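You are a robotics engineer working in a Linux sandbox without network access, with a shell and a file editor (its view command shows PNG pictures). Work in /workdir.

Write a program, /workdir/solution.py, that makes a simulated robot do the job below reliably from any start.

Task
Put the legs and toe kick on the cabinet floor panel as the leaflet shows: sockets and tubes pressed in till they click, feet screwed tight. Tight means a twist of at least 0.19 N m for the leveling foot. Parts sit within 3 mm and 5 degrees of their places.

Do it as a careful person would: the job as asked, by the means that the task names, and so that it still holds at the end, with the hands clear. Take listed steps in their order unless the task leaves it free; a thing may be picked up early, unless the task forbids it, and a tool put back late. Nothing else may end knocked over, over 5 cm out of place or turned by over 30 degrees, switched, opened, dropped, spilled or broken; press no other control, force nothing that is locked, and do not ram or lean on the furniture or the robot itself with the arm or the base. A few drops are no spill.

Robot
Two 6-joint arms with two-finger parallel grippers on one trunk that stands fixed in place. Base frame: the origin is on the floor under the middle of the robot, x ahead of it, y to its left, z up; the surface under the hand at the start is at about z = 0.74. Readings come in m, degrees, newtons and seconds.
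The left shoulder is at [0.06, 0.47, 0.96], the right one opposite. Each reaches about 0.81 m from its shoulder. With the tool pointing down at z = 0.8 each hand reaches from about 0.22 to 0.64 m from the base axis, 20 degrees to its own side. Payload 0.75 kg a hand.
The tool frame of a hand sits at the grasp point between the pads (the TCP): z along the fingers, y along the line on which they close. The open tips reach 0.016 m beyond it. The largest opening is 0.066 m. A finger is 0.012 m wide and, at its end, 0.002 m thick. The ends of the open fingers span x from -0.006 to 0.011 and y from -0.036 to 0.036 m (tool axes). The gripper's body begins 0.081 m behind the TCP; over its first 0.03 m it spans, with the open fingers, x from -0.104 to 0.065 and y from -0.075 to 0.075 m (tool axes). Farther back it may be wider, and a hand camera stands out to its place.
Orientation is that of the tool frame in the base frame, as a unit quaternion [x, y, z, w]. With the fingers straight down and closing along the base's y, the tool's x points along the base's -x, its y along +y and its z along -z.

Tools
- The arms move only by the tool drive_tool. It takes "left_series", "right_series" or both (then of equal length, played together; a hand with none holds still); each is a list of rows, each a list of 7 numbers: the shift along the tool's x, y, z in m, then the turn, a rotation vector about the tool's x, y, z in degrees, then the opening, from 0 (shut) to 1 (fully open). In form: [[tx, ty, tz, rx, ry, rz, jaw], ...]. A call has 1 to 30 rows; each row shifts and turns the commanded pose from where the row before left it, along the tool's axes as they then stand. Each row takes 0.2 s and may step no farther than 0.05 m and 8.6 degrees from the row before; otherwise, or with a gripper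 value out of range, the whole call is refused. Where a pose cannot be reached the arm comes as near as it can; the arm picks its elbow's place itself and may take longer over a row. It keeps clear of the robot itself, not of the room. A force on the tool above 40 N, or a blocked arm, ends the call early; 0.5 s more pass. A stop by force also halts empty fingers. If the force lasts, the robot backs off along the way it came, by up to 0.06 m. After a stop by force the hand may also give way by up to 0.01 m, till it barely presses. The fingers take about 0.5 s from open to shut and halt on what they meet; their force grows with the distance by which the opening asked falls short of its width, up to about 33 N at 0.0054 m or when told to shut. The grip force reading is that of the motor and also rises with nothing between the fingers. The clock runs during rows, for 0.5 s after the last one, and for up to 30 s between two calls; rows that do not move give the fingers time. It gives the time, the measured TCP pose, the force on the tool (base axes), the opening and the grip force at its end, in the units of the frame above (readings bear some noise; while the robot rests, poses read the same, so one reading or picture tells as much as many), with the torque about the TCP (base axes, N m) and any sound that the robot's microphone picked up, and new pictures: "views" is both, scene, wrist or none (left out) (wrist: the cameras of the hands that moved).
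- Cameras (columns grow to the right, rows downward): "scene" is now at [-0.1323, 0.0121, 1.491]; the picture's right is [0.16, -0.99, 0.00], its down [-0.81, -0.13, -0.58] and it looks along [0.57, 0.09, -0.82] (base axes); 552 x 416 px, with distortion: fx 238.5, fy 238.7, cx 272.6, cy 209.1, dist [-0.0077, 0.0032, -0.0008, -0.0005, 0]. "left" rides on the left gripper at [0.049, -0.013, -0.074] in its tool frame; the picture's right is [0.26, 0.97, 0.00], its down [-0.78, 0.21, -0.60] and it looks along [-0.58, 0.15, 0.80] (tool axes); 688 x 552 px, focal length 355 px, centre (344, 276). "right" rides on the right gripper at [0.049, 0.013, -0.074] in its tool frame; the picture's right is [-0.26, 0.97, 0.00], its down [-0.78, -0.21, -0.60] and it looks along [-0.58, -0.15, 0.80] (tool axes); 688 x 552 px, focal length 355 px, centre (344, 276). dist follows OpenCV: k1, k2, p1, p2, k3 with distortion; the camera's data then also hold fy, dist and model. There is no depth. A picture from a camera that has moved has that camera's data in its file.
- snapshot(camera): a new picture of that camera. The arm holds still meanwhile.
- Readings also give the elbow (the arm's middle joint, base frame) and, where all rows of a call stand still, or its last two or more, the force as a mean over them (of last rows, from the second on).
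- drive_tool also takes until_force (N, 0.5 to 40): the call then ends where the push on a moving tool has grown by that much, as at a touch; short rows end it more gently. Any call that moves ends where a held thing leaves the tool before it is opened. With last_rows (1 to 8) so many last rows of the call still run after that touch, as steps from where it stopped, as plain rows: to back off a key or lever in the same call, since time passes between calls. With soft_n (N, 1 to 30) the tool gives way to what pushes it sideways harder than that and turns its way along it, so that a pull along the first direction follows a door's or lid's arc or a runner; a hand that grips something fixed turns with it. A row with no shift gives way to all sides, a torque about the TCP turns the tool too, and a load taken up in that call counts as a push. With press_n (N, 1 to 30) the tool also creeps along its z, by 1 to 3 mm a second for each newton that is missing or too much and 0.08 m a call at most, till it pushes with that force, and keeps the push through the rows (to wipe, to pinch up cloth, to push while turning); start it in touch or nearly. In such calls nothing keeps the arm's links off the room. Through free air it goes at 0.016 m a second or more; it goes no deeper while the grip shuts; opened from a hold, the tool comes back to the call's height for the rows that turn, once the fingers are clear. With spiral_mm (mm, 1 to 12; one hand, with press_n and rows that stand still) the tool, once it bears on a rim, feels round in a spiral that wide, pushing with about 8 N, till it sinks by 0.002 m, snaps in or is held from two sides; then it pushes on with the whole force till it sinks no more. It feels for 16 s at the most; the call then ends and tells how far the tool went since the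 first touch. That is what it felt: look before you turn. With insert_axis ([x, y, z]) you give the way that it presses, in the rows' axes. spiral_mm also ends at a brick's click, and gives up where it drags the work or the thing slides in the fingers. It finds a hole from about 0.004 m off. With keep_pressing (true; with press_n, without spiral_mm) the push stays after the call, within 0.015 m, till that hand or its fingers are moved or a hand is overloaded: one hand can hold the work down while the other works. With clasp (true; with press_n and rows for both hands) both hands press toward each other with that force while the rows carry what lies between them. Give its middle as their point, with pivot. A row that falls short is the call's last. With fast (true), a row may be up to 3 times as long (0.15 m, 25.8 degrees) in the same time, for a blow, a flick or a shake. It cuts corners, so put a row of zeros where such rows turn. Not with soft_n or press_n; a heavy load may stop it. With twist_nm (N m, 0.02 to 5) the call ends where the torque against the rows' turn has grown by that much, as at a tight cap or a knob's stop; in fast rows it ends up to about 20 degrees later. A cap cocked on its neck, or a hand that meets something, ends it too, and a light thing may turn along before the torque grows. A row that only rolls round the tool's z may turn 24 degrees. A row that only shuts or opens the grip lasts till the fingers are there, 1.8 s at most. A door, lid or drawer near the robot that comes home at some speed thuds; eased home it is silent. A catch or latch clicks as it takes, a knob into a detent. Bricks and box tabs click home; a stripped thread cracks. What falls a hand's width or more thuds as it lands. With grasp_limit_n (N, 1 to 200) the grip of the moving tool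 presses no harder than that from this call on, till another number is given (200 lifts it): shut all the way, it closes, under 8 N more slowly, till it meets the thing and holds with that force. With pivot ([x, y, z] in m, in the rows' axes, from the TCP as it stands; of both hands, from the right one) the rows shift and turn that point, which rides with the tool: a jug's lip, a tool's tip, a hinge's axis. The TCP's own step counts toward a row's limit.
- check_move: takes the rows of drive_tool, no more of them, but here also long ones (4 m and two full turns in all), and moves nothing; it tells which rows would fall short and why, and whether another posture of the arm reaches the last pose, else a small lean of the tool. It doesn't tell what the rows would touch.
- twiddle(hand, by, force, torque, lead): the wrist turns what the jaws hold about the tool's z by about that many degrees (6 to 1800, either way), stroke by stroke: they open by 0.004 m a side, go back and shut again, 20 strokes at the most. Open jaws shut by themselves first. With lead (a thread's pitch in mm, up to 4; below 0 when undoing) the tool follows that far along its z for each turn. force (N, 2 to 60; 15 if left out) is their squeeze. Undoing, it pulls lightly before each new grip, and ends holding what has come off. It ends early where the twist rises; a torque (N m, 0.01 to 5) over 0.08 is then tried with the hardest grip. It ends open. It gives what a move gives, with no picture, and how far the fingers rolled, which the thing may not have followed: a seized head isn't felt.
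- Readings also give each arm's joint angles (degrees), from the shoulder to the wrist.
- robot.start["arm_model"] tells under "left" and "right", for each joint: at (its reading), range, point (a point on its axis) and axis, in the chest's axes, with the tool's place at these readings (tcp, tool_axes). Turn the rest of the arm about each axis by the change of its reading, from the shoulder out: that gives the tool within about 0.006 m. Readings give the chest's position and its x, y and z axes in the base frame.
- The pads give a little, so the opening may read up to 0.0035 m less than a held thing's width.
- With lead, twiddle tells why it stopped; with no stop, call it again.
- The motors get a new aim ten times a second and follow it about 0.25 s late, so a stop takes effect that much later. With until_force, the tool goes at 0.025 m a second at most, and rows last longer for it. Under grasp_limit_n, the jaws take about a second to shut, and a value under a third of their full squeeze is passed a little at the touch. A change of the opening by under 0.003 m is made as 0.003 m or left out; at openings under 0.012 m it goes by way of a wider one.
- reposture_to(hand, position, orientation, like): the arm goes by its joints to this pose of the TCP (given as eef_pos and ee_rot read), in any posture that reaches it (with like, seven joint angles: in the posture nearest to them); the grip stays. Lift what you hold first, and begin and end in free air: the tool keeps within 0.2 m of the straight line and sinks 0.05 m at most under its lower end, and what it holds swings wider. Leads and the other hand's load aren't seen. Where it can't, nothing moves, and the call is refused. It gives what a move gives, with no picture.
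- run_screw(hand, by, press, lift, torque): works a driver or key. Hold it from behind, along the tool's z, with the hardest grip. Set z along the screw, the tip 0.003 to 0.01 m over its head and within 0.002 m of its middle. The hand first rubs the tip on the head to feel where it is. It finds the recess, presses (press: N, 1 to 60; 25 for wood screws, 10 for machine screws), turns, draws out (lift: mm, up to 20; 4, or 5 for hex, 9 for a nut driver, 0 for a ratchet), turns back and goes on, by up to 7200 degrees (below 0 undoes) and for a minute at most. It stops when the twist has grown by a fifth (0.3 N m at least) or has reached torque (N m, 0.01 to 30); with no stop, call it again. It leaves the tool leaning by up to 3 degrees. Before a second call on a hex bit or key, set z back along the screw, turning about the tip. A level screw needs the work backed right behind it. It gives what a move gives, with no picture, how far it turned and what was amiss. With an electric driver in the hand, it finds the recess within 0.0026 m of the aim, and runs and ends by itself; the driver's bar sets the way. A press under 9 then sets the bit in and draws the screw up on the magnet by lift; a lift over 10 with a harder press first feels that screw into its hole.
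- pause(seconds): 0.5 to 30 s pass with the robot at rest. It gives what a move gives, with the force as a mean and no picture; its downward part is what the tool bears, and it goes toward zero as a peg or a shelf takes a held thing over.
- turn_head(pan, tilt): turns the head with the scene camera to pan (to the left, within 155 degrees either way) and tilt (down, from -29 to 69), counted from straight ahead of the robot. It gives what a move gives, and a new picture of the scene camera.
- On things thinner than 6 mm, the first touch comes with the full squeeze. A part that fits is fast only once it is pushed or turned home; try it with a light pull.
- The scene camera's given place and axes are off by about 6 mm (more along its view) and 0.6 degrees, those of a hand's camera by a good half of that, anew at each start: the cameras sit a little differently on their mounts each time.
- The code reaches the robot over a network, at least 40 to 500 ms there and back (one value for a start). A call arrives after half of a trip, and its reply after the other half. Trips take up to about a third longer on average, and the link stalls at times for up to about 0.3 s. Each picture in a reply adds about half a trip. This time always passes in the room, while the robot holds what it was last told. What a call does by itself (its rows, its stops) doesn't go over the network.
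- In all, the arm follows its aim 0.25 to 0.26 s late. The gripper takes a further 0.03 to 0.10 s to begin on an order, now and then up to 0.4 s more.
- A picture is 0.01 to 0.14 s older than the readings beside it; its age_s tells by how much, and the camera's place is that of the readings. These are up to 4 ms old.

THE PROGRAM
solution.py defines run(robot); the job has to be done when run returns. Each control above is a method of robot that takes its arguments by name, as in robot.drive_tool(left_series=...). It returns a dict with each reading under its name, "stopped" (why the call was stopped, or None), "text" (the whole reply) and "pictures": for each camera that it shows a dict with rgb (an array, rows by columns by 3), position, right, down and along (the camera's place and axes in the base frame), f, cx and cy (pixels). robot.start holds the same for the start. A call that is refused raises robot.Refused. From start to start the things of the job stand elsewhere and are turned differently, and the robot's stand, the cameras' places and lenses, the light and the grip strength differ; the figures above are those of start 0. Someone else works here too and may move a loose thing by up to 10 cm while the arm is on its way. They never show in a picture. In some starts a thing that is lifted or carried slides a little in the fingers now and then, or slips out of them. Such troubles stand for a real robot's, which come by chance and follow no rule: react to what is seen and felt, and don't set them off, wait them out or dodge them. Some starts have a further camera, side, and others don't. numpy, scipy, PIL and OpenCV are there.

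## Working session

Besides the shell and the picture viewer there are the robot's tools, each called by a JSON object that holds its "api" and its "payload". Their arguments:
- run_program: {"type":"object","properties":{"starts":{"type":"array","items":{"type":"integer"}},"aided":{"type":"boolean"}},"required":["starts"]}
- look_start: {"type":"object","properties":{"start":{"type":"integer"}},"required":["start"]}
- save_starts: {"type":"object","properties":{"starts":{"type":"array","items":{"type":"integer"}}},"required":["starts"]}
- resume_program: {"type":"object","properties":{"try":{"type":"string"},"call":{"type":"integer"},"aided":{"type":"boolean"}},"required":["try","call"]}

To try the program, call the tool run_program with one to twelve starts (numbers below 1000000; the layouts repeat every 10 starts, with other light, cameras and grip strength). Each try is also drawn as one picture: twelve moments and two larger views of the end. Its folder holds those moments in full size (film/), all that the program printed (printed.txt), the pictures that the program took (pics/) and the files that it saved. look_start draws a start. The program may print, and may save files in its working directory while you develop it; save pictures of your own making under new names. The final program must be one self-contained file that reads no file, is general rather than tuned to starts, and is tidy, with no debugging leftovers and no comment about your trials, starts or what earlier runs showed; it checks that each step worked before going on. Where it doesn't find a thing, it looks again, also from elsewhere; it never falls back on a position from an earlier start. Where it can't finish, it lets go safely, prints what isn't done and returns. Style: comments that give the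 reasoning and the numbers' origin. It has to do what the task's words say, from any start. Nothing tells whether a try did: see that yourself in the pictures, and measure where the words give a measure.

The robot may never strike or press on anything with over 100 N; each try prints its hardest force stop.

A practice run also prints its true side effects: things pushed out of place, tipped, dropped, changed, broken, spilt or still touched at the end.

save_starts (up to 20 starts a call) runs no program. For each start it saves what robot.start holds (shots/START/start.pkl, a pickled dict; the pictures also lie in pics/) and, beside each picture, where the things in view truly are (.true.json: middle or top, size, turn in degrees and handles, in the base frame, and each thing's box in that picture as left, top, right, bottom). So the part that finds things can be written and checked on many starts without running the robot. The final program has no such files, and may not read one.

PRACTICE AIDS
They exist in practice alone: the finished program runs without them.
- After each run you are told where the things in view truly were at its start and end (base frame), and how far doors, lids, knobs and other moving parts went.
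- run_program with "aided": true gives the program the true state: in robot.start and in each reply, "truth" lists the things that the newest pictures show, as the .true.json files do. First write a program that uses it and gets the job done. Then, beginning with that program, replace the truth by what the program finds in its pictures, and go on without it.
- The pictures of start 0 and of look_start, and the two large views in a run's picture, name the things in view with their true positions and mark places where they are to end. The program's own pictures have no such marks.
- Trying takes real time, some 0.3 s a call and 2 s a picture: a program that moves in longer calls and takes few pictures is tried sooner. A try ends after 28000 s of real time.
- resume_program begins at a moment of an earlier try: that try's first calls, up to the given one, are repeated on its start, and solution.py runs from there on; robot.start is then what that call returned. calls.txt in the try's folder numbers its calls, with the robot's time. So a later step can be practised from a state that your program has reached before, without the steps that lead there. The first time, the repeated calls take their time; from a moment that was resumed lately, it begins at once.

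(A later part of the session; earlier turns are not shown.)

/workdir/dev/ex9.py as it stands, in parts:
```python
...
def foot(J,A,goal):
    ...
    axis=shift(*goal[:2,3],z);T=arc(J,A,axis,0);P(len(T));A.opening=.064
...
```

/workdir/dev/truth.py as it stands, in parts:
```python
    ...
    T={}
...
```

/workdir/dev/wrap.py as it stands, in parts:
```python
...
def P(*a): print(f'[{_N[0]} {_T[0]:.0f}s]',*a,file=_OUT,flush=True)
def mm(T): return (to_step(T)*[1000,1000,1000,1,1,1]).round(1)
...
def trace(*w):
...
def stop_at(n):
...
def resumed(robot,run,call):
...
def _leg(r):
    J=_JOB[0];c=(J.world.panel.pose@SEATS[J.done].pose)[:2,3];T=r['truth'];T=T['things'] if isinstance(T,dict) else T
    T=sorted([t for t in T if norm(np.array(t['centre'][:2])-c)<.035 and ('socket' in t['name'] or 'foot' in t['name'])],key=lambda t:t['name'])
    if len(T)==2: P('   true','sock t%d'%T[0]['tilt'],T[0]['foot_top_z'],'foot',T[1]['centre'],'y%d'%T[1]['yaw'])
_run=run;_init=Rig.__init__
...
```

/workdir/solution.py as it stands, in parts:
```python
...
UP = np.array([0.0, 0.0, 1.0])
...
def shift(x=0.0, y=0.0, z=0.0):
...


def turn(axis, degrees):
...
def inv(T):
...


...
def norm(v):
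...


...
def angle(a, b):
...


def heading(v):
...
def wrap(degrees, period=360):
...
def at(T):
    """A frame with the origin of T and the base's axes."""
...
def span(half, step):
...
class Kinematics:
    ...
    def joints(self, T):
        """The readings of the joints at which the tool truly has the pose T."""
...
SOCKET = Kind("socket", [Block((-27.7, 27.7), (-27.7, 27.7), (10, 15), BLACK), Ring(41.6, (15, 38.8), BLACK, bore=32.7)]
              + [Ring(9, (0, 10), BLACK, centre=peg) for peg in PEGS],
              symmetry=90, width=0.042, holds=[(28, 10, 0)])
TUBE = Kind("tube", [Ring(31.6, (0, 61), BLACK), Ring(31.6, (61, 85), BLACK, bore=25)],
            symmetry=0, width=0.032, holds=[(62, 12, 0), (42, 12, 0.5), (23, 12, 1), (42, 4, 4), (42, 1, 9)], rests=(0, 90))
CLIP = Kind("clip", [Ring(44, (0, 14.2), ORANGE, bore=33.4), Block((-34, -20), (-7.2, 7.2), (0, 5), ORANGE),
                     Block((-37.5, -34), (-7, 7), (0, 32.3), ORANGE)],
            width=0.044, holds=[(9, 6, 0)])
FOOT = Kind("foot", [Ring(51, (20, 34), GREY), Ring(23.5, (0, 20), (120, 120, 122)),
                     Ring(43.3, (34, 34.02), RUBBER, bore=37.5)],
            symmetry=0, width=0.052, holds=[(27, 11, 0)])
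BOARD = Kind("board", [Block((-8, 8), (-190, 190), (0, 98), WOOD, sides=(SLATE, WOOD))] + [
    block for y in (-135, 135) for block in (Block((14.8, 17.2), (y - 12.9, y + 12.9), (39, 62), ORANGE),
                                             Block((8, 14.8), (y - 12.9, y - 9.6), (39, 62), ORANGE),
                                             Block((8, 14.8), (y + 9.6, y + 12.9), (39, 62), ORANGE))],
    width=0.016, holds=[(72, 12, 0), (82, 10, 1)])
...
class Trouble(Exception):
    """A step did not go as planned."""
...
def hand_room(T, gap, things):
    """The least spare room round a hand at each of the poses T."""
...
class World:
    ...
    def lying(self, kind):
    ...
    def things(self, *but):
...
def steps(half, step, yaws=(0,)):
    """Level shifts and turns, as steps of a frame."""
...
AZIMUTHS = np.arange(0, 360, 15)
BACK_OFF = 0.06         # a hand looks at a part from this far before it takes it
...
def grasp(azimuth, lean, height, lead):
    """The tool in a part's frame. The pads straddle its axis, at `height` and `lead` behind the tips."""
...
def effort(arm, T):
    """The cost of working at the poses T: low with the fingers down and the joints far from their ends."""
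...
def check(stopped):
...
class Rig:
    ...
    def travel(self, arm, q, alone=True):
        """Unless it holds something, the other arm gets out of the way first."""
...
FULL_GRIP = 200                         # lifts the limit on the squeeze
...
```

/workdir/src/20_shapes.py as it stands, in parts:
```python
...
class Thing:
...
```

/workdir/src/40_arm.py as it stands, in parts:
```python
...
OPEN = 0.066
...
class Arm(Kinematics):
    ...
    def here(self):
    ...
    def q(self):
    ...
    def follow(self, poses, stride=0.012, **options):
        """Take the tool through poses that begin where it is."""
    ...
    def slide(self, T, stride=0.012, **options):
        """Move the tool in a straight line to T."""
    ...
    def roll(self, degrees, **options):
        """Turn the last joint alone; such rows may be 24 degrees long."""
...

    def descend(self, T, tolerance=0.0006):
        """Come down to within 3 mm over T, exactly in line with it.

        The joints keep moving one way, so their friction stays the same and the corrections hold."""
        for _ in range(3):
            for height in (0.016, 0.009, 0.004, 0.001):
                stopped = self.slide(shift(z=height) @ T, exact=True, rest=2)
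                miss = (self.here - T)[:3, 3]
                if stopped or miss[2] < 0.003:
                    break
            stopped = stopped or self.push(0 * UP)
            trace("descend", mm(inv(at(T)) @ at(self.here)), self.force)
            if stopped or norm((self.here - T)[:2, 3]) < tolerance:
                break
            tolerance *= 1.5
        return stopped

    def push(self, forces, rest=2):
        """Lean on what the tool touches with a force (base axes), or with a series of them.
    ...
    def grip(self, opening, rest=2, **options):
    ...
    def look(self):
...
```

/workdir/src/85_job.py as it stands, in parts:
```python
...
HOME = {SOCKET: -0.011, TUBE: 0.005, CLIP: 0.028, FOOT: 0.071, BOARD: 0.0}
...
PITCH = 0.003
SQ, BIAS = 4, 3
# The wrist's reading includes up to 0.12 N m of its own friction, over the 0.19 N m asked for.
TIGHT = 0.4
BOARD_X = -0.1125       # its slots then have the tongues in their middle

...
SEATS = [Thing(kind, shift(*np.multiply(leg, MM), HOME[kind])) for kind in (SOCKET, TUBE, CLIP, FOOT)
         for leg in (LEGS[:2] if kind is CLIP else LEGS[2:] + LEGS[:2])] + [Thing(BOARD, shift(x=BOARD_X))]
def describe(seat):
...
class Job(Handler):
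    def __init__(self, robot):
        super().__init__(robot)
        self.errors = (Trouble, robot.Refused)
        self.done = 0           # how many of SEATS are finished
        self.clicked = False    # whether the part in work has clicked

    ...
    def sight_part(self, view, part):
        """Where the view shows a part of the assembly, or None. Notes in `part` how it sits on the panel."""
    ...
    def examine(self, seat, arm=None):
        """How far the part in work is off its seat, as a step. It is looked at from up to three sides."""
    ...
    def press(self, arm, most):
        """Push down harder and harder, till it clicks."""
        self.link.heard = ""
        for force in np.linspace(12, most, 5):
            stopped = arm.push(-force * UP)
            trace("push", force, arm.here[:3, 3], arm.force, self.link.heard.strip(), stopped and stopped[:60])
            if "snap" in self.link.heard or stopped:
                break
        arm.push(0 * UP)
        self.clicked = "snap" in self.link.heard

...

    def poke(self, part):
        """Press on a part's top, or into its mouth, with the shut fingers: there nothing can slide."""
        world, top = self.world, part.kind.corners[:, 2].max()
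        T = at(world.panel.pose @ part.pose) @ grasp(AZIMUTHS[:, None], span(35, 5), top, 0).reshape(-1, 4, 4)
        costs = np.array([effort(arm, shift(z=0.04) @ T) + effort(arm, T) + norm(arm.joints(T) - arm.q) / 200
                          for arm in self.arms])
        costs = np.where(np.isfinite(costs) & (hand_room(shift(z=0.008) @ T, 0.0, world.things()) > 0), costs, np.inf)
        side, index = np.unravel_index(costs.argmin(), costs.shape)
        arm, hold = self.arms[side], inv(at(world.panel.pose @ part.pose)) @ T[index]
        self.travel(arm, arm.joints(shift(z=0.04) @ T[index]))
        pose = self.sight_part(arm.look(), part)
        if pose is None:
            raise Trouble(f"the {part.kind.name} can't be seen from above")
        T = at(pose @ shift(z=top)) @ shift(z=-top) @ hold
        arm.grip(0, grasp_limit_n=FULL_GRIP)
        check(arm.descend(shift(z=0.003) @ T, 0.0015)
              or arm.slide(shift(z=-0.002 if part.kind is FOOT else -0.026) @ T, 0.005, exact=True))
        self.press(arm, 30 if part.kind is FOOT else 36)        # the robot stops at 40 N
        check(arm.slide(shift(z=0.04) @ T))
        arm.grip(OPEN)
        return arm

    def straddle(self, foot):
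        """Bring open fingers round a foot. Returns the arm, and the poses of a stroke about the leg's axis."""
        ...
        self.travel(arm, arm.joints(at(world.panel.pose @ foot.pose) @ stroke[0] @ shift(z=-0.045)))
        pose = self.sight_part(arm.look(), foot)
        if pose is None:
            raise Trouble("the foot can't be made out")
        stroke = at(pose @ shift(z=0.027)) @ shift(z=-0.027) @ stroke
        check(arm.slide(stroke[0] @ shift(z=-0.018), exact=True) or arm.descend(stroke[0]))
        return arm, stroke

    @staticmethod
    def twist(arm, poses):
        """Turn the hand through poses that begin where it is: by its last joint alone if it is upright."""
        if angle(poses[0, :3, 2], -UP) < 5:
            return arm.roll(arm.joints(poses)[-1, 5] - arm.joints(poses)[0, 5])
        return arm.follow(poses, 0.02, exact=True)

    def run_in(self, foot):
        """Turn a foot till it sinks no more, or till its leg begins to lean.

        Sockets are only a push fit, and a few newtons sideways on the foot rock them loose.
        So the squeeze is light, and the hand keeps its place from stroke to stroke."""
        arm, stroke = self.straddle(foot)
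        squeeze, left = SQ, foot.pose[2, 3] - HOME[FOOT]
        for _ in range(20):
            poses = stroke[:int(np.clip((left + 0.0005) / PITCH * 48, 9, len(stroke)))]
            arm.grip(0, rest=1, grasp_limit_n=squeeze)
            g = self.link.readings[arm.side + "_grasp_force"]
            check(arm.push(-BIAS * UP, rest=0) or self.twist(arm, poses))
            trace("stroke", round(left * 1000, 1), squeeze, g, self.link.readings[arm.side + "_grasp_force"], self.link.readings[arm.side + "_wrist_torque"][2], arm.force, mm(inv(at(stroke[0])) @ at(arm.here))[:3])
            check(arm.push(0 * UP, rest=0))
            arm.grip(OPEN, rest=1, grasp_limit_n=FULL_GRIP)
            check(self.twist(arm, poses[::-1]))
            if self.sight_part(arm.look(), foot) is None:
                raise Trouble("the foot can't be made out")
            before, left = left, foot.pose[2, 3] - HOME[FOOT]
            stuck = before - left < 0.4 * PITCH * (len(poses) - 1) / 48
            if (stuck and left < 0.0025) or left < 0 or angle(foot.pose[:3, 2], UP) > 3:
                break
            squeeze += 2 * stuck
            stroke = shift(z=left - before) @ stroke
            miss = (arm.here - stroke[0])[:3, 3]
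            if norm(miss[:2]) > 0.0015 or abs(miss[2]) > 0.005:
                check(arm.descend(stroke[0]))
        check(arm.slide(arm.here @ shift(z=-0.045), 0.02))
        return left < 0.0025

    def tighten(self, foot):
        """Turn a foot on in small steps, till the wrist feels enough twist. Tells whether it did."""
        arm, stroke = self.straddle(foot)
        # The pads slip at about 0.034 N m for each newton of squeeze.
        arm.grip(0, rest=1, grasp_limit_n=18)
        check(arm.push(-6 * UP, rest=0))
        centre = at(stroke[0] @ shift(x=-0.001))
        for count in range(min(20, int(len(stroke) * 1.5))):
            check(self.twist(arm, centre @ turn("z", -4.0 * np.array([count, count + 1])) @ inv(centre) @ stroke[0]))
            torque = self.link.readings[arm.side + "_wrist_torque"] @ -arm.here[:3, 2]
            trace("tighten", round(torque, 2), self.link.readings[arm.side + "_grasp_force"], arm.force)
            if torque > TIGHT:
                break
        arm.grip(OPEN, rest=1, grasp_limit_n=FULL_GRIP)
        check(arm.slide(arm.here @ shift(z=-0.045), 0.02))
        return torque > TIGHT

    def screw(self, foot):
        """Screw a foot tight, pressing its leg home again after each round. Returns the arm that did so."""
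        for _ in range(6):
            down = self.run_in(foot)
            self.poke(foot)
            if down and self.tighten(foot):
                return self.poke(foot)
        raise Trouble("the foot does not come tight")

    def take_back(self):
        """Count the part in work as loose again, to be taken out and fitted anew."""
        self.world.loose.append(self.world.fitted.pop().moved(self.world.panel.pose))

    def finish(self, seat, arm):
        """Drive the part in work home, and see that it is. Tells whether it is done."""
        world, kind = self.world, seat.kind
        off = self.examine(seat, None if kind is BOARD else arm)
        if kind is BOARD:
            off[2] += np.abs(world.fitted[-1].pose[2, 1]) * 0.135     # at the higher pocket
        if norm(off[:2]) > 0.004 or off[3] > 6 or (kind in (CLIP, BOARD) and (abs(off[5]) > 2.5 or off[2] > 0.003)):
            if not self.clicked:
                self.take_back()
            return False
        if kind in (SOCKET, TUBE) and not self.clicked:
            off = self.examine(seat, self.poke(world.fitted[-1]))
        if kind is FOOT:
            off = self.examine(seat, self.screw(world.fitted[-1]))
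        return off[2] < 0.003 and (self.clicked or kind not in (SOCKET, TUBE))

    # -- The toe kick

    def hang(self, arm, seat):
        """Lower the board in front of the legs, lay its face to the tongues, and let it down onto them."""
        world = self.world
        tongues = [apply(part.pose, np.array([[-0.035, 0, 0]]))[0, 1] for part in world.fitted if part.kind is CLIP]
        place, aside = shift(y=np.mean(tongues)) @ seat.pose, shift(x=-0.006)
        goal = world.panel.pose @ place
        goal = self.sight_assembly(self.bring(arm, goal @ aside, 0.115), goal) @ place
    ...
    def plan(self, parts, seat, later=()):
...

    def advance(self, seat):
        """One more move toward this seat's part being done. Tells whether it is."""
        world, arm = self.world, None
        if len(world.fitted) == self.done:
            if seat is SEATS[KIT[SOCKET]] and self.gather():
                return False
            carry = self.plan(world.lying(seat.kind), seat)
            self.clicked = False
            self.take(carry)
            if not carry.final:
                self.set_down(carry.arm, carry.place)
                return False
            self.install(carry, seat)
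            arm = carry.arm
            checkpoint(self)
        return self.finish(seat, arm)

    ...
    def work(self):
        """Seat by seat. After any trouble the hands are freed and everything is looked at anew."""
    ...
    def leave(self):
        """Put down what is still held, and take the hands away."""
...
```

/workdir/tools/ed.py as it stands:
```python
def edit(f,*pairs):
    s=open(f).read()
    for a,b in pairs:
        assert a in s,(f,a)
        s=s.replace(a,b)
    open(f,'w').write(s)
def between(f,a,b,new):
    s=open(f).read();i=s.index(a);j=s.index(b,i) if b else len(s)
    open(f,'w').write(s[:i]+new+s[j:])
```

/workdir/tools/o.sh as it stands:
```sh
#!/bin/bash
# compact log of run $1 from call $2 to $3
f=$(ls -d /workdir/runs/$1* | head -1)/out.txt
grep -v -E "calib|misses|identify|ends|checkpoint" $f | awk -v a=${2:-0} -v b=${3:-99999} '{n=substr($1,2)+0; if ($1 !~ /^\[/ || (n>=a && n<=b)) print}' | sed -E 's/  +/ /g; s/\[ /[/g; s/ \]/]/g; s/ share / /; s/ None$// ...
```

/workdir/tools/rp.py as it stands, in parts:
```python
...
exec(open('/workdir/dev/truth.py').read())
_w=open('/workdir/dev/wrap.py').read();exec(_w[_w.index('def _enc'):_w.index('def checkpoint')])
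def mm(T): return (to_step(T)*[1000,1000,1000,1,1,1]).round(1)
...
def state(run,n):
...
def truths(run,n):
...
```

```bash
cd /workdir; tools/o.sh 020 530 900 | grep -v -E "seat 0|descend" | cut -c1-130 | head -120; ls runs/020_start3 | grep -v '^d0' | head -30
```

```text
[540 1046s] TROUBLE stopped in row 3 (left hand): the held thing left the tool; the commanded pose is now the measured one
[546 1058s] true sock t1 [0.747, 0.787] foot [0.481, 0.091, 0.846] y-80
[546 1058s] panel [(99, 0.58), (296, 0.91)]
[546 1058s] board [(67, 0.86), (73, 0.99)]
[548 1065s] true sock t1 [0.747, 0.787] foot [0.481, 0.091, 0.846] y-80
[548 1065s] part foot 0.87 n 196 [-0.5 0.9 -0.1 0.2 0. -0.]
[548 1065s] off [-2.4 0.5 0.8 1.4 0. -0.]
[548 1065s] screw left 33
[550 1069s] true sock t1 [0.747, 0.787] foot [0.481, 0.091, 0.846] y-80
[550 1069s] part foot 0.88 n 286 [0.4 -1. 0.2 -0.2 -0. -0.]
[563 1093s] stroke 1.1 4 3.6 2.3 0.21 [-8.2 8.4 0.5] [1.2 4.7 -3.7]
[567 1098s] true sock t1 [0.747, 0.787] foot [0.483, 0.09, 0.846] y-80
[567 1098s] part foot 0.88 n 411 [2.1 -1.2 -0.8 0.7 1.1 0.]
[575 1114s] stroke 0.3 4 4.2 3.0 0.17 [-7.9 7.5 -0.2] [-0.7 0.6 -3.1]
[579 1118s] true sock t1 [0.747, 0.787] foot [0.485, 0.091, 0.846] y-80
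[579 1118s] part foot 0.90 n 411 [1.8 0.9 0.1 -0.5 1.2 -0.]
[582 1123s] true sock t1 [0.747, 0.787] foot [0.485, 0.091, 0.846] y-80
[582 1123s] part foot 0.88 n 250 [-0.4 0.4 -0. 0.1 0.4 -0.]
[590 1138s] push 12.0 [0.4891 0.0982 0.8798] [-0.3 0.1 20.1]
[591 1139s] push 16.5 [0.4888 0.0987 0.8799] [-3.6 4.4 20.1]
[592 1141s] push 21.0 [0.489 0.0987 0.8796] [2.1 -0.2 27.3]
[593 1142s] push 25.5 [0.4892 0.0988 0.8797] [-2.4 3.9 31.]
[594 1144s] push 30.0 [0.4892 0.099 0.8797] [-3.7 4.9 35.8]
[597 1151s] screw left 33
[599 1154s] true sock t0 [0.747, 0.786] foot [0.483, 0.091, 0.845] y-80
[599 1154s] part foot 0.87 n 276 [-1.3 -0.2 -0.1 -0.3 -0.9 0.]
[612 1177s] tighten 0.38 16.3 [0. -1.2 11.1]
[613 1178s] tighten 0.49 15.3 [3.5 -3.5 10.9]
[617 1184s] true sock t0 [0.747, 0.786] foot [0.483, 0.091, 0.845] y-80
[617 1184s] part foot 0.88 n 245 [-0.1 0.5 -0.5 0.1 0.1 -0.]
[629 1205s] push 12.0 [0.4902 0.0995 0.8797] [-0.5 0.8 18.5]
[630 1206s] push 16.5 [0.4902 0.0998 0.8798] [-2.2 3.8 20.9]
[631 1208s] push 21.0 [0.4902 0.0999 0.8798] [2. 0. 27.2]
[632 1210s] push 25.5 [0.4902 0.1 0.88] [-2.8 2.8 30.3]
[633 1211s] push 30.0 [0.4903 0.1 0.8799] [-0.9 2.4 36.3]
[637 1218s] true sock t0 [0.747, 0.786] foot [0.483, 0.091, 0.845] y-80
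[637 1218s] part foot 0.89 n 244 [0.1 -0. -0.2 0.1 -0. -0.]
[637 1218s] off [-0.2 -0.2 -0.4 0.5 0. -0.]
[637 1218s] DONE the foot at the rear right
[637 1218s] == the foot at the rear left right 5.0 False 0.0 tilts 20.0 20.0
[640 1231s] take foot 0.78 n 239 [-0.6 -0.4 1.4 -0. 0. 0.]
[643 1237s] at grasp [-0.2 2. -1.2 -0.1 0.4 -0.8] [7.1 3.4 -1.9]
[644 1238s] gripped 0.0498 [7.5 2.8 0.1]
[646 1240s] held foot 0.77 n 313 [0.2 -0.1 -0.3 0.5 -0.3 0.]
[648 1243s] held foot 0.89 n 379 [0.1 -0. -0.1 0. 0. -0.]
[650 1247s] down [1.8 1. 0.6 0.3 -0.4 -0.1] [-1.9 -2.4 6.1]
[652 1250s] == the foot at the rear left left 0.3 True 0.0 tilts 10.0 10.0
[656 1265s] take foot 0.78 n 220 [0. 2.5 1.3 0. 0. 0.]
[659 1270s] at grasp [-1.3 2.9 0.1 -0.2 -0.4 0.] [-1.3 2.8 1.2]
[660 1272s] gripped 0.0508 [-1.6 3.3 0.9]
[662 1273s] held foot 0.82 n 303 [-0.7 -0.2 -0.7 0.4 0.4 -0.]
[664 1278s] true sock t0 [0.747, 0.786] foot [0.491, 0.36, 0.891] y-166
[664 1278s] held foot 0.84 n 326 [0.5 0. -0. -0.1 0.1 0.]
[666 1281s] over [0.4 0.3 6.3 0. 0. 0.]
[668 1284s] wiggle [0.4 1.4 -8.7 0.4 0. -0.1] [3.6 -0.9 4.4]
[672 1290s] true sock t0 [0.747, 0.786] foot [0.489, 0.361, 0.857] y-166
[672 1290s] part foot 0.87 n 243 [-1. 0.1 0.2 -0. 0. 0.]
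[672 1290s] off [-1. 0.1 12. 0. 0. 0.]
[672 1290s] screw left 33
[674 1294s] true sock t0 [0.747, 0.786] foot [0.489, 0.361, 0.857] y-166
[674 1294s] part foot 0.89 n 277 [0.7 0.1 0.5 -0.4 -0.3 0.]
[683 1311s] stroke 12.5 4 4.2 3.8 0.15 [1.4 -0.7 1.7] [-0.4 0.5 -1.5]
[687 1317s] true sock t0 [0.747, 0.786] foot [0.489, 0.362, 0.855] y-46
[687 1317s] part foot 0.89 n 390 [0.3 -0.1 -2.6 0.2 0.1 0.]
[690 1324s] stroke 9.9 4 4.5 3.6 0.17 [0.6 -0.2 0.6] [-0.4 0.6 0.9]
[694 1330s] true sock t0 [0.747, 0.786] foot [0.488, 0.361, 0.854] y78
[694 1330s] part foot 0.88 n 376 [-0.4 0.2 -1.7 -0.1 -0.2 0.]
[697 1337s] stroke 8.1 4 5.6 5.5 0.13 [1.6 0.1 1.4] [-0.4 0.5 1.9]
[701 1342s] true sock t0 [0.747, 0.786] foot [0.489, 0.362, 0.852] y-160
[701 1342s] part foot 0.90 n 383 [-0. 0.1 -1.8 -0. -0. 0.]
[704 1349s] stroke 6.4 4 6.8 6.0 0.1 [2.2 -0.4 0.6] [-0.5 0.6 1.8]
[708 1354s] true sock t0 [0.747, 0.787] foot [0.488, 0.362, 0.85] y-40
[708 1354s] part foot 0.89 n 375 [0.1 0.1 -2.2 -0.1 -0. 0.]
[711 1362s] stroke 4.2 4 4.2 4.6 0.12 [0.4 0.7 -0.7] [-0.3 1.1 2.1]
[715 1367s] true sock t0 [0.747, 0.787] foot [0.488, 0.362, 0.848] y82
[715 1367s] part foot 0.88 n 367 [-0.1 0.1 -1.8 -0. -0.1 0.]
[718 1374s] stroke 2.4 4 5.3 2.9 0.19 [1.9 -1.1 2.9] [0.3 1.5 2.8]
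[722 1379s] true sock t0 [0.747, 0.786] foot [0.489, 0.362, 0.846] y-148
[722 1379s] part foot 0.87 n 366 [0.4 0.1 -2.1 -0.1 0.2 0.]
[730 1393s] stroke 0.3 4 3.1 3.3 0.2 [0.5 -0.9 -0.1] [-0.9 1.1 -1.5]
[734 1397s] true sock t1 [0.747, 0.787] foot [0.486, 0.362, 0.846] y-165
[734 1397s] part foot 0.88 n 378 [-1.9 -0.3 0. 0.3 -1. 0.]
[737 1402s] true sock t1 [0.747, 0.787] foot [0.486, 0.362, 0.846] y-165
[737 1402s] part foot 0.89 n 232 [-0.5 -0.3 0.2 -0.1 0.1 -0.]
[745 1416s] push 12.0 [0.4922 0.3723 0.8796] [1.8 -0.8 15.9]
[746 1418s] push 16.5 [0.4927 0.3724 0.8795] [-0.7 -0.1 20.2]
[747 1419s] push 21.0 [0.4935 0.3725 0.8791] [1.7 -0.1 25.6]
[748 1421s] push 25.5 [0.4938 0.3725 0.879] [1.7 -0.1 32.2]
[749 1422s] push 30.0 [0.4938 0.3727 0.879] [0. 1.1 37.5]
[752 1429s] screw left 33
[754 1432s] true sock t0 [0.747, 0.786] foot [0.489, 0.362, 0.845] y-165
[754 1432s] part foot 0.91 n 274 [2.8 0.1 -0.4 -0.1 1. -0.]
[772 1461s] tighten 0.74 16.7 [-1.8 -2. 11.1]
[776 1467s] true sock t0 [0.747, 0.786] foot [0.489, 0.362, 0.845] y-165
[776 1467s] part foot 0.92 n 240 [-0.5 -0.2 -0.4 0. 0.4 -0.]
[784 1480s] push 12.0 [0.4941 0.3715 0.8789] [-1.5 0.5 17.3]
[785 1482s] push 16.5 [0.4942 0.3716 0.8789] [0.9 -0.6 24.2]
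[786 1483s] push 21.0 [0.4942 0.3717 0.879] [1.5 -0.5 29.3]
[787 1485s] push 25.5 [0.4943 0.3718 0.8789] [-0.7 1.5 34.3]
[788 1486s] push 30.0 [0.4944 0.3719 0.8789] [-1.8 1.4 38.2]
[792 1493s] true sock t0 [0.747, 0.786] foot [0.489, 0.362, 0.845] y-165
[792 1493s] part foot 0.90 n 232 [0.1 0.1 -0.1 -0.1 0.2 -0.]
[792 1493s] off [-0.1 -0.4 -0.3 0.5 0. -0.]
[792 1493s] DONE the foot at the rear left
[795 1500s] real 1143 cpu 19
calls.txt
film
film.png
log.pk
out.txt
pics
printed.txt
solution.py
state0350.pk
state0368.pk
state0474.pk
state0524.pk
state0546.pk
state0637.pk
state0652.pk
state0671.pk
```

```bash
cd /workdir; python3 - <<'EOF'
exec(open('tools/ed.py').read())
f='src/85_job.py'
edit(f,('''SQ, BIAS = 4, 3
# The wrist's reading includes up to 0.12 N m of its own friction, over the 0.19 N m asked for.
TIGHT = 0.4
''','''# The wrist's reading includes up to 0.15 N m of its own friction; this leaves half as much again as the 0.19 asked for.
TIGHT = 0.44
'''))
between(f,'    @staticmethod\n    def twist','    def take_back','''    @staticmethod
    def twist(arm, poses):
        """Turn the hand through poses that begin where it is: by its last joint alone if it is upright."""
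        if angle(poses[0, :3, 2], -UP) < 5:
            return arm.roll(arm.joints(poses)[-1, 5] - arm.joints(poses)[0, 5])
        return arm.follow(poses, 0.02, exact=True)

    def run_in(self, arm, stroke, foot):
        """Turn a foot till it sinks no more. Returns the stroke at its new height, or None if the leg begins to lean.

        Sockets are only a push fit, and a few newtons sideways on the foot rock them loose.
        So the squeeze is light, and the hand keeps its place from stroke to stroke."""
        squeeze, left = 4, foot.pose[2, 3] - HOME[FOOT]
        for _ in range(20):
            poses = stroke[:int(np.clip((left + 0.0004) / PITCH * 48, 9, len(stroke)))]
            arm.grip(0, rest=1, grasp_limit_n=squeeze)
            stopped = arm.push(-3 * UP, rest=0) or self.twist(arm, poses)
            # So light a hold may count as lost when the pads slip; that only ends the stroke.
            check(stopped and "left the tool" not in stopped and stopped)
            reached = max(np.abs(arm.joints(poses) - arm.q).sum(1).argmin(), 1)
            trace("stroke", round(left * 1000, 1), squeeze, reached, len(poses), self.link.readings[arm.side + "_wrist_torque"][2], arm.force, mm(inv(at(stroke[0])) @ at(arm.here))[:3])
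            arm.push(0 * UP, rest=0)
            arm.grip(OPEN, rest=1, grasp_limit_n=FULL_GRIP)
            check(self.twist(arm, poses[reached::-1]))
            if self.sight_part(arm.look(), foot) is None or angle(foot.pose[:3, 2], UP) > 2.5:
                break
            before, left = left, foot.pose[2, 3] - HOME[FOOT]
            stroke = shift(z=left - before) @ stroke
            miss = (arm.here - stroke[0])[:3, 3]
            if norm(miss[:2]) > 0.002 or abs(miss[2]) > 0.005:
                check(arm.descend(stroke[0]))
            stuck = before - left < 0.4 * PITCH * reached / 48
            if (stuck and left < 0.0025) or left < -0.0003:
                return stroke
            squeeze += 2 * stuck
        return None

    def tighten(self, arm, stroke):
        """Turn a foot on till the wrist feels enough twist. Tells whether it did.

        The thread ends hard, and the wrist's twist then grows by 0.15 N m a degree; hence the small steps."""
        # The pads slip at about 0.034 N m for each newton of squeeze.
        arm.grip(0, rest=1, grasp_limit_n=18)
        check(arm.push(-6 * UP, rest=0))
        centre = at(stroke[0] @ shift(x=0.002))
        for count in range(min(40, len(stroke) * 3)):
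            check(self.twist(arm, centre @ turn("z", -2.0 * np.array([count, count + 1])) @ inv(centre) @ stroke[0]))
            torque = self.link.readings[arm.side + "_wrist_torque"] @ -arm.here[:3, 2]
            trace("tighten", round(torque, 2), self.link.readings[arm.side + "_grasp_force"], arm.force, arm.q[5].round(1))
            if torque > TIGHT:
                break
        arm.grip(OPEN, rest=1, grasp_limit_n=FULL_GRIP)
        return torque > TIGHT

    def screw(self, foot):
        """One round of screwing, after which the leg is pressed home again. Tells whether the foot is tight."""
        arm, stroke = self.straddle(foot)
        self.caught = True
        stroke = self.run_in(arm, stroke, foot)
        tight = stroke is not None and self.tighten(arm, stroke)
        check(arm.slide(arm.here @ shift(z=-0.045), 0.02))
        return tight

''')
between(f,'    def finish(self','    # -- The toe kick','''    def finish(self, seat, arm):
        """Drive the part in work home, and see that it is. Tells whether it is done."""
        kind, part = seat.kind, self.world.fitted[-1]
        off = self.examine(seat, None if kind is BOARD else arm)
        if kind is BOARD:
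            off[2] += np.abs(part.pose[2, 1]) * 0.135       # at the higher pocket
        astray = norm(off[:2]) > 0.004 or off[3] > 6
        if not self.caught and (astray or (kind in (CLIP, BOARD) and (abs(off[5]) > 2.5 or off[2] > 0.003))):
            self.take_back()
            return False
        if kind is FOOT:
            tight = not astray and self.screw(part)
            off = self.examine(seat, self.poke(part))
            return tight and norm(off[:3]) < 0.003
        if kind in (SOCKET, TUBE) and (astray or off[2] > 0.003 or not self.caught):
            off = self.examine(seat, self.poke(part))
        return off[2] < 0.003 and (self.caught or kind not in (SOCKET, TUBE))

''')
s=open(f).read().replace('self.clicked','self.caught');open(f,'w').write(s)
edit(f,('# whether the part in work has clicked','# whether the part in work has clicked, or is on its thread'),
 ('''        self.caught = "snap" in self.link.heard''','''        self.caught |= "snap" in self.link.heard'''),
 ('''self.press(arm, 30 if part.kind is FOOT else 36)        # the robot stops at 40 N''','''self.press(arm, 24 if part.kind is FOOT else 36)        # the robot stops at 40 N'''),
 ('''np.linspace(12, most, 5)''','''np.arange(12, most + 1, 6)'''),
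 ('''    def screw(self, foot):
        """One round of screwing, after which the leg is pressed home again. Tells whether the foot is tight."""''','''    def screw(self, foot):
        """One round of screwing. Tells whether the foot is tight."""'''),
 ('''    def advance(self, seat):''','''    def aim_clip(self, index):
        """Swing a clip's tongue to the front, by pinching it edge to edge where it belongs."""
        world, seat, clip = self.world, SEATS[index], self.world.fitted[index]
        holds = shift(x=-0.036) @ grasp(np.array([[0], [180]]), span(50, 5), 0.029, 0.007).reshape(-1, 4, 4)
        arm, hold = self.easiest(world.panel.pose @ seat.pose, holds, 0.04, world.things())
        arm.opening, correction = 0.04, 0.0
        self.travel(arm, arm.joints(world.panel.pose @ seat.pose @ hold @ shift(z=-BACK_OFF)))
        for count in range(5):
            pose = self.sight_part(arm.look(), clip)
            if pose is None:
                break
            yaw = heading(clip.pose[:3, 0])
            trace("clip yaw", round(yaw, 1))
            if abs(yaw) < 1.2 + 0.3 * count:
                return
            correction -= 0.7 * yaw * (count > 0)
            T = pose @ turn("z", correction - yaw) @ hold
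            check(arm.slide(T @ shift(z=-0.018), exact=True) or arm.descend(T))
            arm.grip(0, grasp_limit_n=5)
            trace("pinched", arm.gap, mm(inv(T) @ arm.here))
            arm.grip(0.04, grasp_limit_n=FULL_GRIP)
            check(arm.slide(T @ shift(z=-BACK_OFF), 0.02))
        raise Trouble(f"{describe(seat)} does not point to the front")

    def advance(self, seat):'''),
 ('''            carry = self.plan(world.lying(seat.kind), seat)
''','''            # The clips turn freely, and may have crept round while the feet went on.
            for index, other in enumerate(SEATS if seat.kind is BOARD else []):
                if other.kind is CLIP:
                    self.aim_clip(index)
            carry = self.plan(world.lying(seat.kind), seat)
'''))
between(f,'    def poke(self, part)','        pose = self.sight_part(arm.look(), part)\n        if pose is None:\n            raise Trouble(f"the {part.kind.name} can\'t be seen from above")','''    def easiest(self, frame, holds, opening, things):
        """The arm that most easily takes one of these poses in the frame, coming along its fingers; and that pose."""
        way = frame @ holds @ shift(z=-np.linspace(0, BACK_OFF, 4))[:, None]
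        room = hand_room(way, opening, things).min(0)
        costs = np.array([effort(arm, way[0]) + effort(arm, way[-1]) + np.nan_to_num(norm(arm.joints(way[0]) - arm.q)) / 200
                          for arm in self.arms]) + np.where(room > 0, np.maximum(0.005 - room, 0) / 0.002, np.inf)
        if np.isinf(costs).all():
            raise Trouble("no hand can get there")
        side, index = np.unravel_index(costs.argmin(), costs.shape)
        return self.arms[side], holds[index]

    def poke(self, part):
        """Press on a part's top, or into its mouth, with the shut fingers: there nothing can slide."""
        world, top = self.world, part.kind.corners[:, 2].max()
        frame = at(world.panel.pose @ part.pose)
        arm, hold = self.easiest(shift(z=0.012) @ frame, grasp(AZIMUTHS[:, None], span(35, 5), top, 0).reshape(-1, 4, 4),
                                 0.0, world.things())
        self.travel(arm, arm.joints(shift(z=0.04) @ frame @ hold))
''')
edit('src/40_arm.py',('def descend(self, T, tolerance=0.0006)','def descend(self, T, tolerance=0.0009)'))
EOF
cat > tools/dev.sh <<'EOT'
#!/bin/bash
# full program with the dev wrapper; optional: RUN CALL to resume (a fresh start runs in full), and seats to stop at
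cd /workdir; cat src/[0-9]*.py dev/truth.py > solution.py
if [ -n "$2" ]; then cat >> solution.py <<EOF
_fresh=run
def run(robot):
    if robot.start['time']<1: return _fresh(robot)
    J=resumed(robot,'$1',$2);J.errors=(Trouble,robot.Refused);J.caught=getattr(J,'caught',False);stop_at(${3:-15});J.work();J.leave()
EOF
elif [ -n "$1" ]; then echo "SEATS=SEATS[:$1]" >> solution.py; fi
cat dev/wrap.py >> solution.py; python3 -m py_compile solution.py
EOT
python3 - <<'EOF'
exec(open('/workdir/tools/ed.py').read())
edit('/workdir/dev/wrap.py',("""    if len(T)==2: P('   true','sock t%d'%T[0]['tilt'],T[0]['foot_top_z'],'foot',T[1]['centre'],'y%d'%T[1]['yaw'])""",
"""    C=[t['yaw'] for t in (r['truth']['things'] if isinstance(r['truth'],dict) else r['truth']) if 'clip' in t['name'] and norm(np.array(t['centre'][:2])-c)<.035]
    if len(T)==2: P('   true','sock t%d'%T[0]['tilt'],T[0]['foot_top_z'],'foot',T[1]['centre'],'y%d'%T[1]['yaw'],C or '')"""))
EOF
tools/dev.sh 020 671; cat tools/st.py; cat > /tmp/t.py <<'EOF'
exec(open('tools/rp.py').read())
J=state('020',671);W=J.world;W.fitted=[replace(s) for s in SEATS[:14]];W.loose=W.lying(BOARD)
holds = shift(x=-0.036) @ grasp(np.array([[0], [180]]), span(50, 5), 0.029, 0.007).reshape(-1, 4, 4)
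for i in (8,9):
    arm,hold=J.easiest(W.panel.pose@SEATS[i].pose,holds,0.04,W.things());T=W.panel.pose@SEATS[i].pose@hold
    print(arm.side,T[:3,2].round(2),T[:3,3].round(3),arm.joints(T).round(),hand_room(T[None],.04,W.things()),[hand_room(T[None],.016,[t]) for t in W.things() if t.kind is FOOT])
print([t for t in truths('020',792) if 'foot' in t['name']][:1])
EOF
python3 /tmp/t.py
```

```text
exec(open('tools/lib.py').read())
exec(open('dev/truth.py').read())
_w=open('dev/wrap.py').read();_N=[0];_JOB=[None]
import pickle as _pk,glob as _glob
exec(_w[_w.index('def mm('):_w.index('def save(')]);exec(_w[_w.index('def _enc('):_w.index('class _Logged')])
class _R: start={}
def state(run,call): return resumed(_R,run,call)
left [ 0.26 -0.01 -0.97] [0.304 0.103 0.824] [-63.  26. 102.  21.  48. -68.] [0.0054] [array([0.016]), array([0.016]), array([0.0001]), array([0.016])]
left [ 0.26 -0.01 -0.97] [0.31  0.373 0.824] [-28.  -1. 146.  20.  25. -36.] [0.0054] [array([0.016]), array([0.016]), array([0.016]), array([0.0001])]
[{'name': 'leveling foot', 'centre': [0.534, -0.025, 0.757], 'size': [0.052, 0.051, 0.034], 'yaw': 161.0, 'tilt': 0, 'foot_top_z': [0.74, 0.774]}]
```

```bash
cd /workdir; python3 - <<'EOF'
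exec(open('tools/ed.py').read())
edit('src/85_job.py',('''        arm, hold = self.easiest(world.panel.pose @ seat.pose, holds, 0.04''','''        holds = holds[hand_room(holds, 0.014, [Thing(FOOT, shift(z=HOME[FOOT] - HOME[CLIP]))]) > 0.002]
        arm, hold = self.easiest(world.panel.pose @ seat.pose, holds, 0.04'''))
EOF
tools/dev.sh 020 671
```

```text
(no output)
```

{"api": "resume_program", "payload": {"try": "020_start3", "call": 671, "aided": true}}

```text
start 3: the program ran to its end; ended at 2206 s after 527 calls; force stops 2, the hardest at 40 N; side effects: plinth kick is still touched; picture: runs/021_start3/film.png
truly, at the start (base frame, m): cabinet floor panel middle [0.406, 0.228, 0.749], turned -91.0 degrees; toe kick clip middle [0.587, 0.629, 0.757], turned -155.0 degrees; toe kick clip middle [0.587, 0.463, 0.757], turned -3.0 degrees; toe kick board middle [0.636, 0.148, 0.789], turned -98.0 degrees; leg socket middle [0.333, 0.523, 0.759], turned -90.0 degrees; leg tube middle [0.387, -0.009, 0.755], turned 85.0 degrees; leveling foot middle [0.534, -0.025, 0.757], turned 161.0 degrees; leg socket middle [0.293, 0.652, 0.759], turned -78.0 degrees; leg tube middle [0.312, -0.285, 0.755], turned 59.0 degrees; leveling foot middle [0.352, -0.11, 0.757], turned -99.0 degrees; leg socket middle [0.429, 0.504, 0.759], turned -153.0 degrees; leg tube middle [0.466, -0.126, 0.755], turned -178.0 degrees; leveling foot middle [0.623, -0.119, 0.757], turned -153.0 degrees; leg socket middle [0.42, 0.593, 0.759], turned -107.0 degrees; leg tube middle [0.445, -0.251, 0.755], turned 69.0 degrees; leveling foot middle [0.614, -0.238, 0.757], turned 110.0 degrees
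truly, at the end (base frame, m): cabinet floor panel middle [0.404, 0.228, 0.749], turned -91.0 degrees; toe kick clip middle [0.333, 0.365, 0.803], turned -90.0 degrees; toe kick clip middle [0.326, 0.096, 0.803], turned -91.0 degrees; toe kick board middle [0.644, 0.144, 0.803], turned -98.0 degrees; leg socket middle [0.341, 0.365, 0.766], turned -91.0 degrees; leg tube middle [0.334, 0.095, 0.806], turned -157.0 degrees; leveling foot middle [0.334, 0.095, 0.845], turned 174.0 degrees; leg socket middle [0.334, 0.095, 0.766], turned 179.0 degrees; leg tube middle [0.497, 0.322, 0.785], turned 112.0 degrees; leveling foot middle [0.459, 0.306, 0.784], turned -65.0 degrees; leg socket middle [0.489, 0.361, 0.766], turned 179.0 degrees; leg tube middle [0.341, 0.365, 0.806], turned 30.0 degrees; leveling foot middle [0.341, 0.365, 0.845], turned -38.0 degrees; leg socket middle [0.533, 0.337, 0.786], turned -67.0 degrees; leg tube middle [0.489, 0.361, 0.806], turned 179.0 degrees; leveling foot middle [0.489, 0.361, 0.845], turned -162.0 degrees
While fitting the foot at the rear left: the panel is not where it was
While fitting the foot at the rear left: row 13 (row 13: the arm is stretched; short by 0.027 m and 4.0 degrees)
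While fitting the foot at the rear left: the foot at the rear left is not in its place
While fitting the board: the board has slid too far in the fingers
CRASH  File "solution.py", line 2171, in run
    J=resumed(robot,'020',671);J.errors=(Trouble,robot.Refused);J.caught=getattr(J,'caught',False);stop_at(15);J.work();J.leave()
                                                                                                               ~~~~~~^^
  File "solution.py", line 2130, in work
    trace("TROUBLE", trouble)
    ~~~~~^^^^^^^^^^^^^^^^^^^^
  File "solution.py", line 2195, in trace
    if _TR[0]>=MAX_TROUBLE: raise RuntimeError('too many troubles')
                            ^^^^^^^^^^^^^^^^^^^^^^^^^^^^^^^^^^^^^^^
RuntimeError: too many troubles
```

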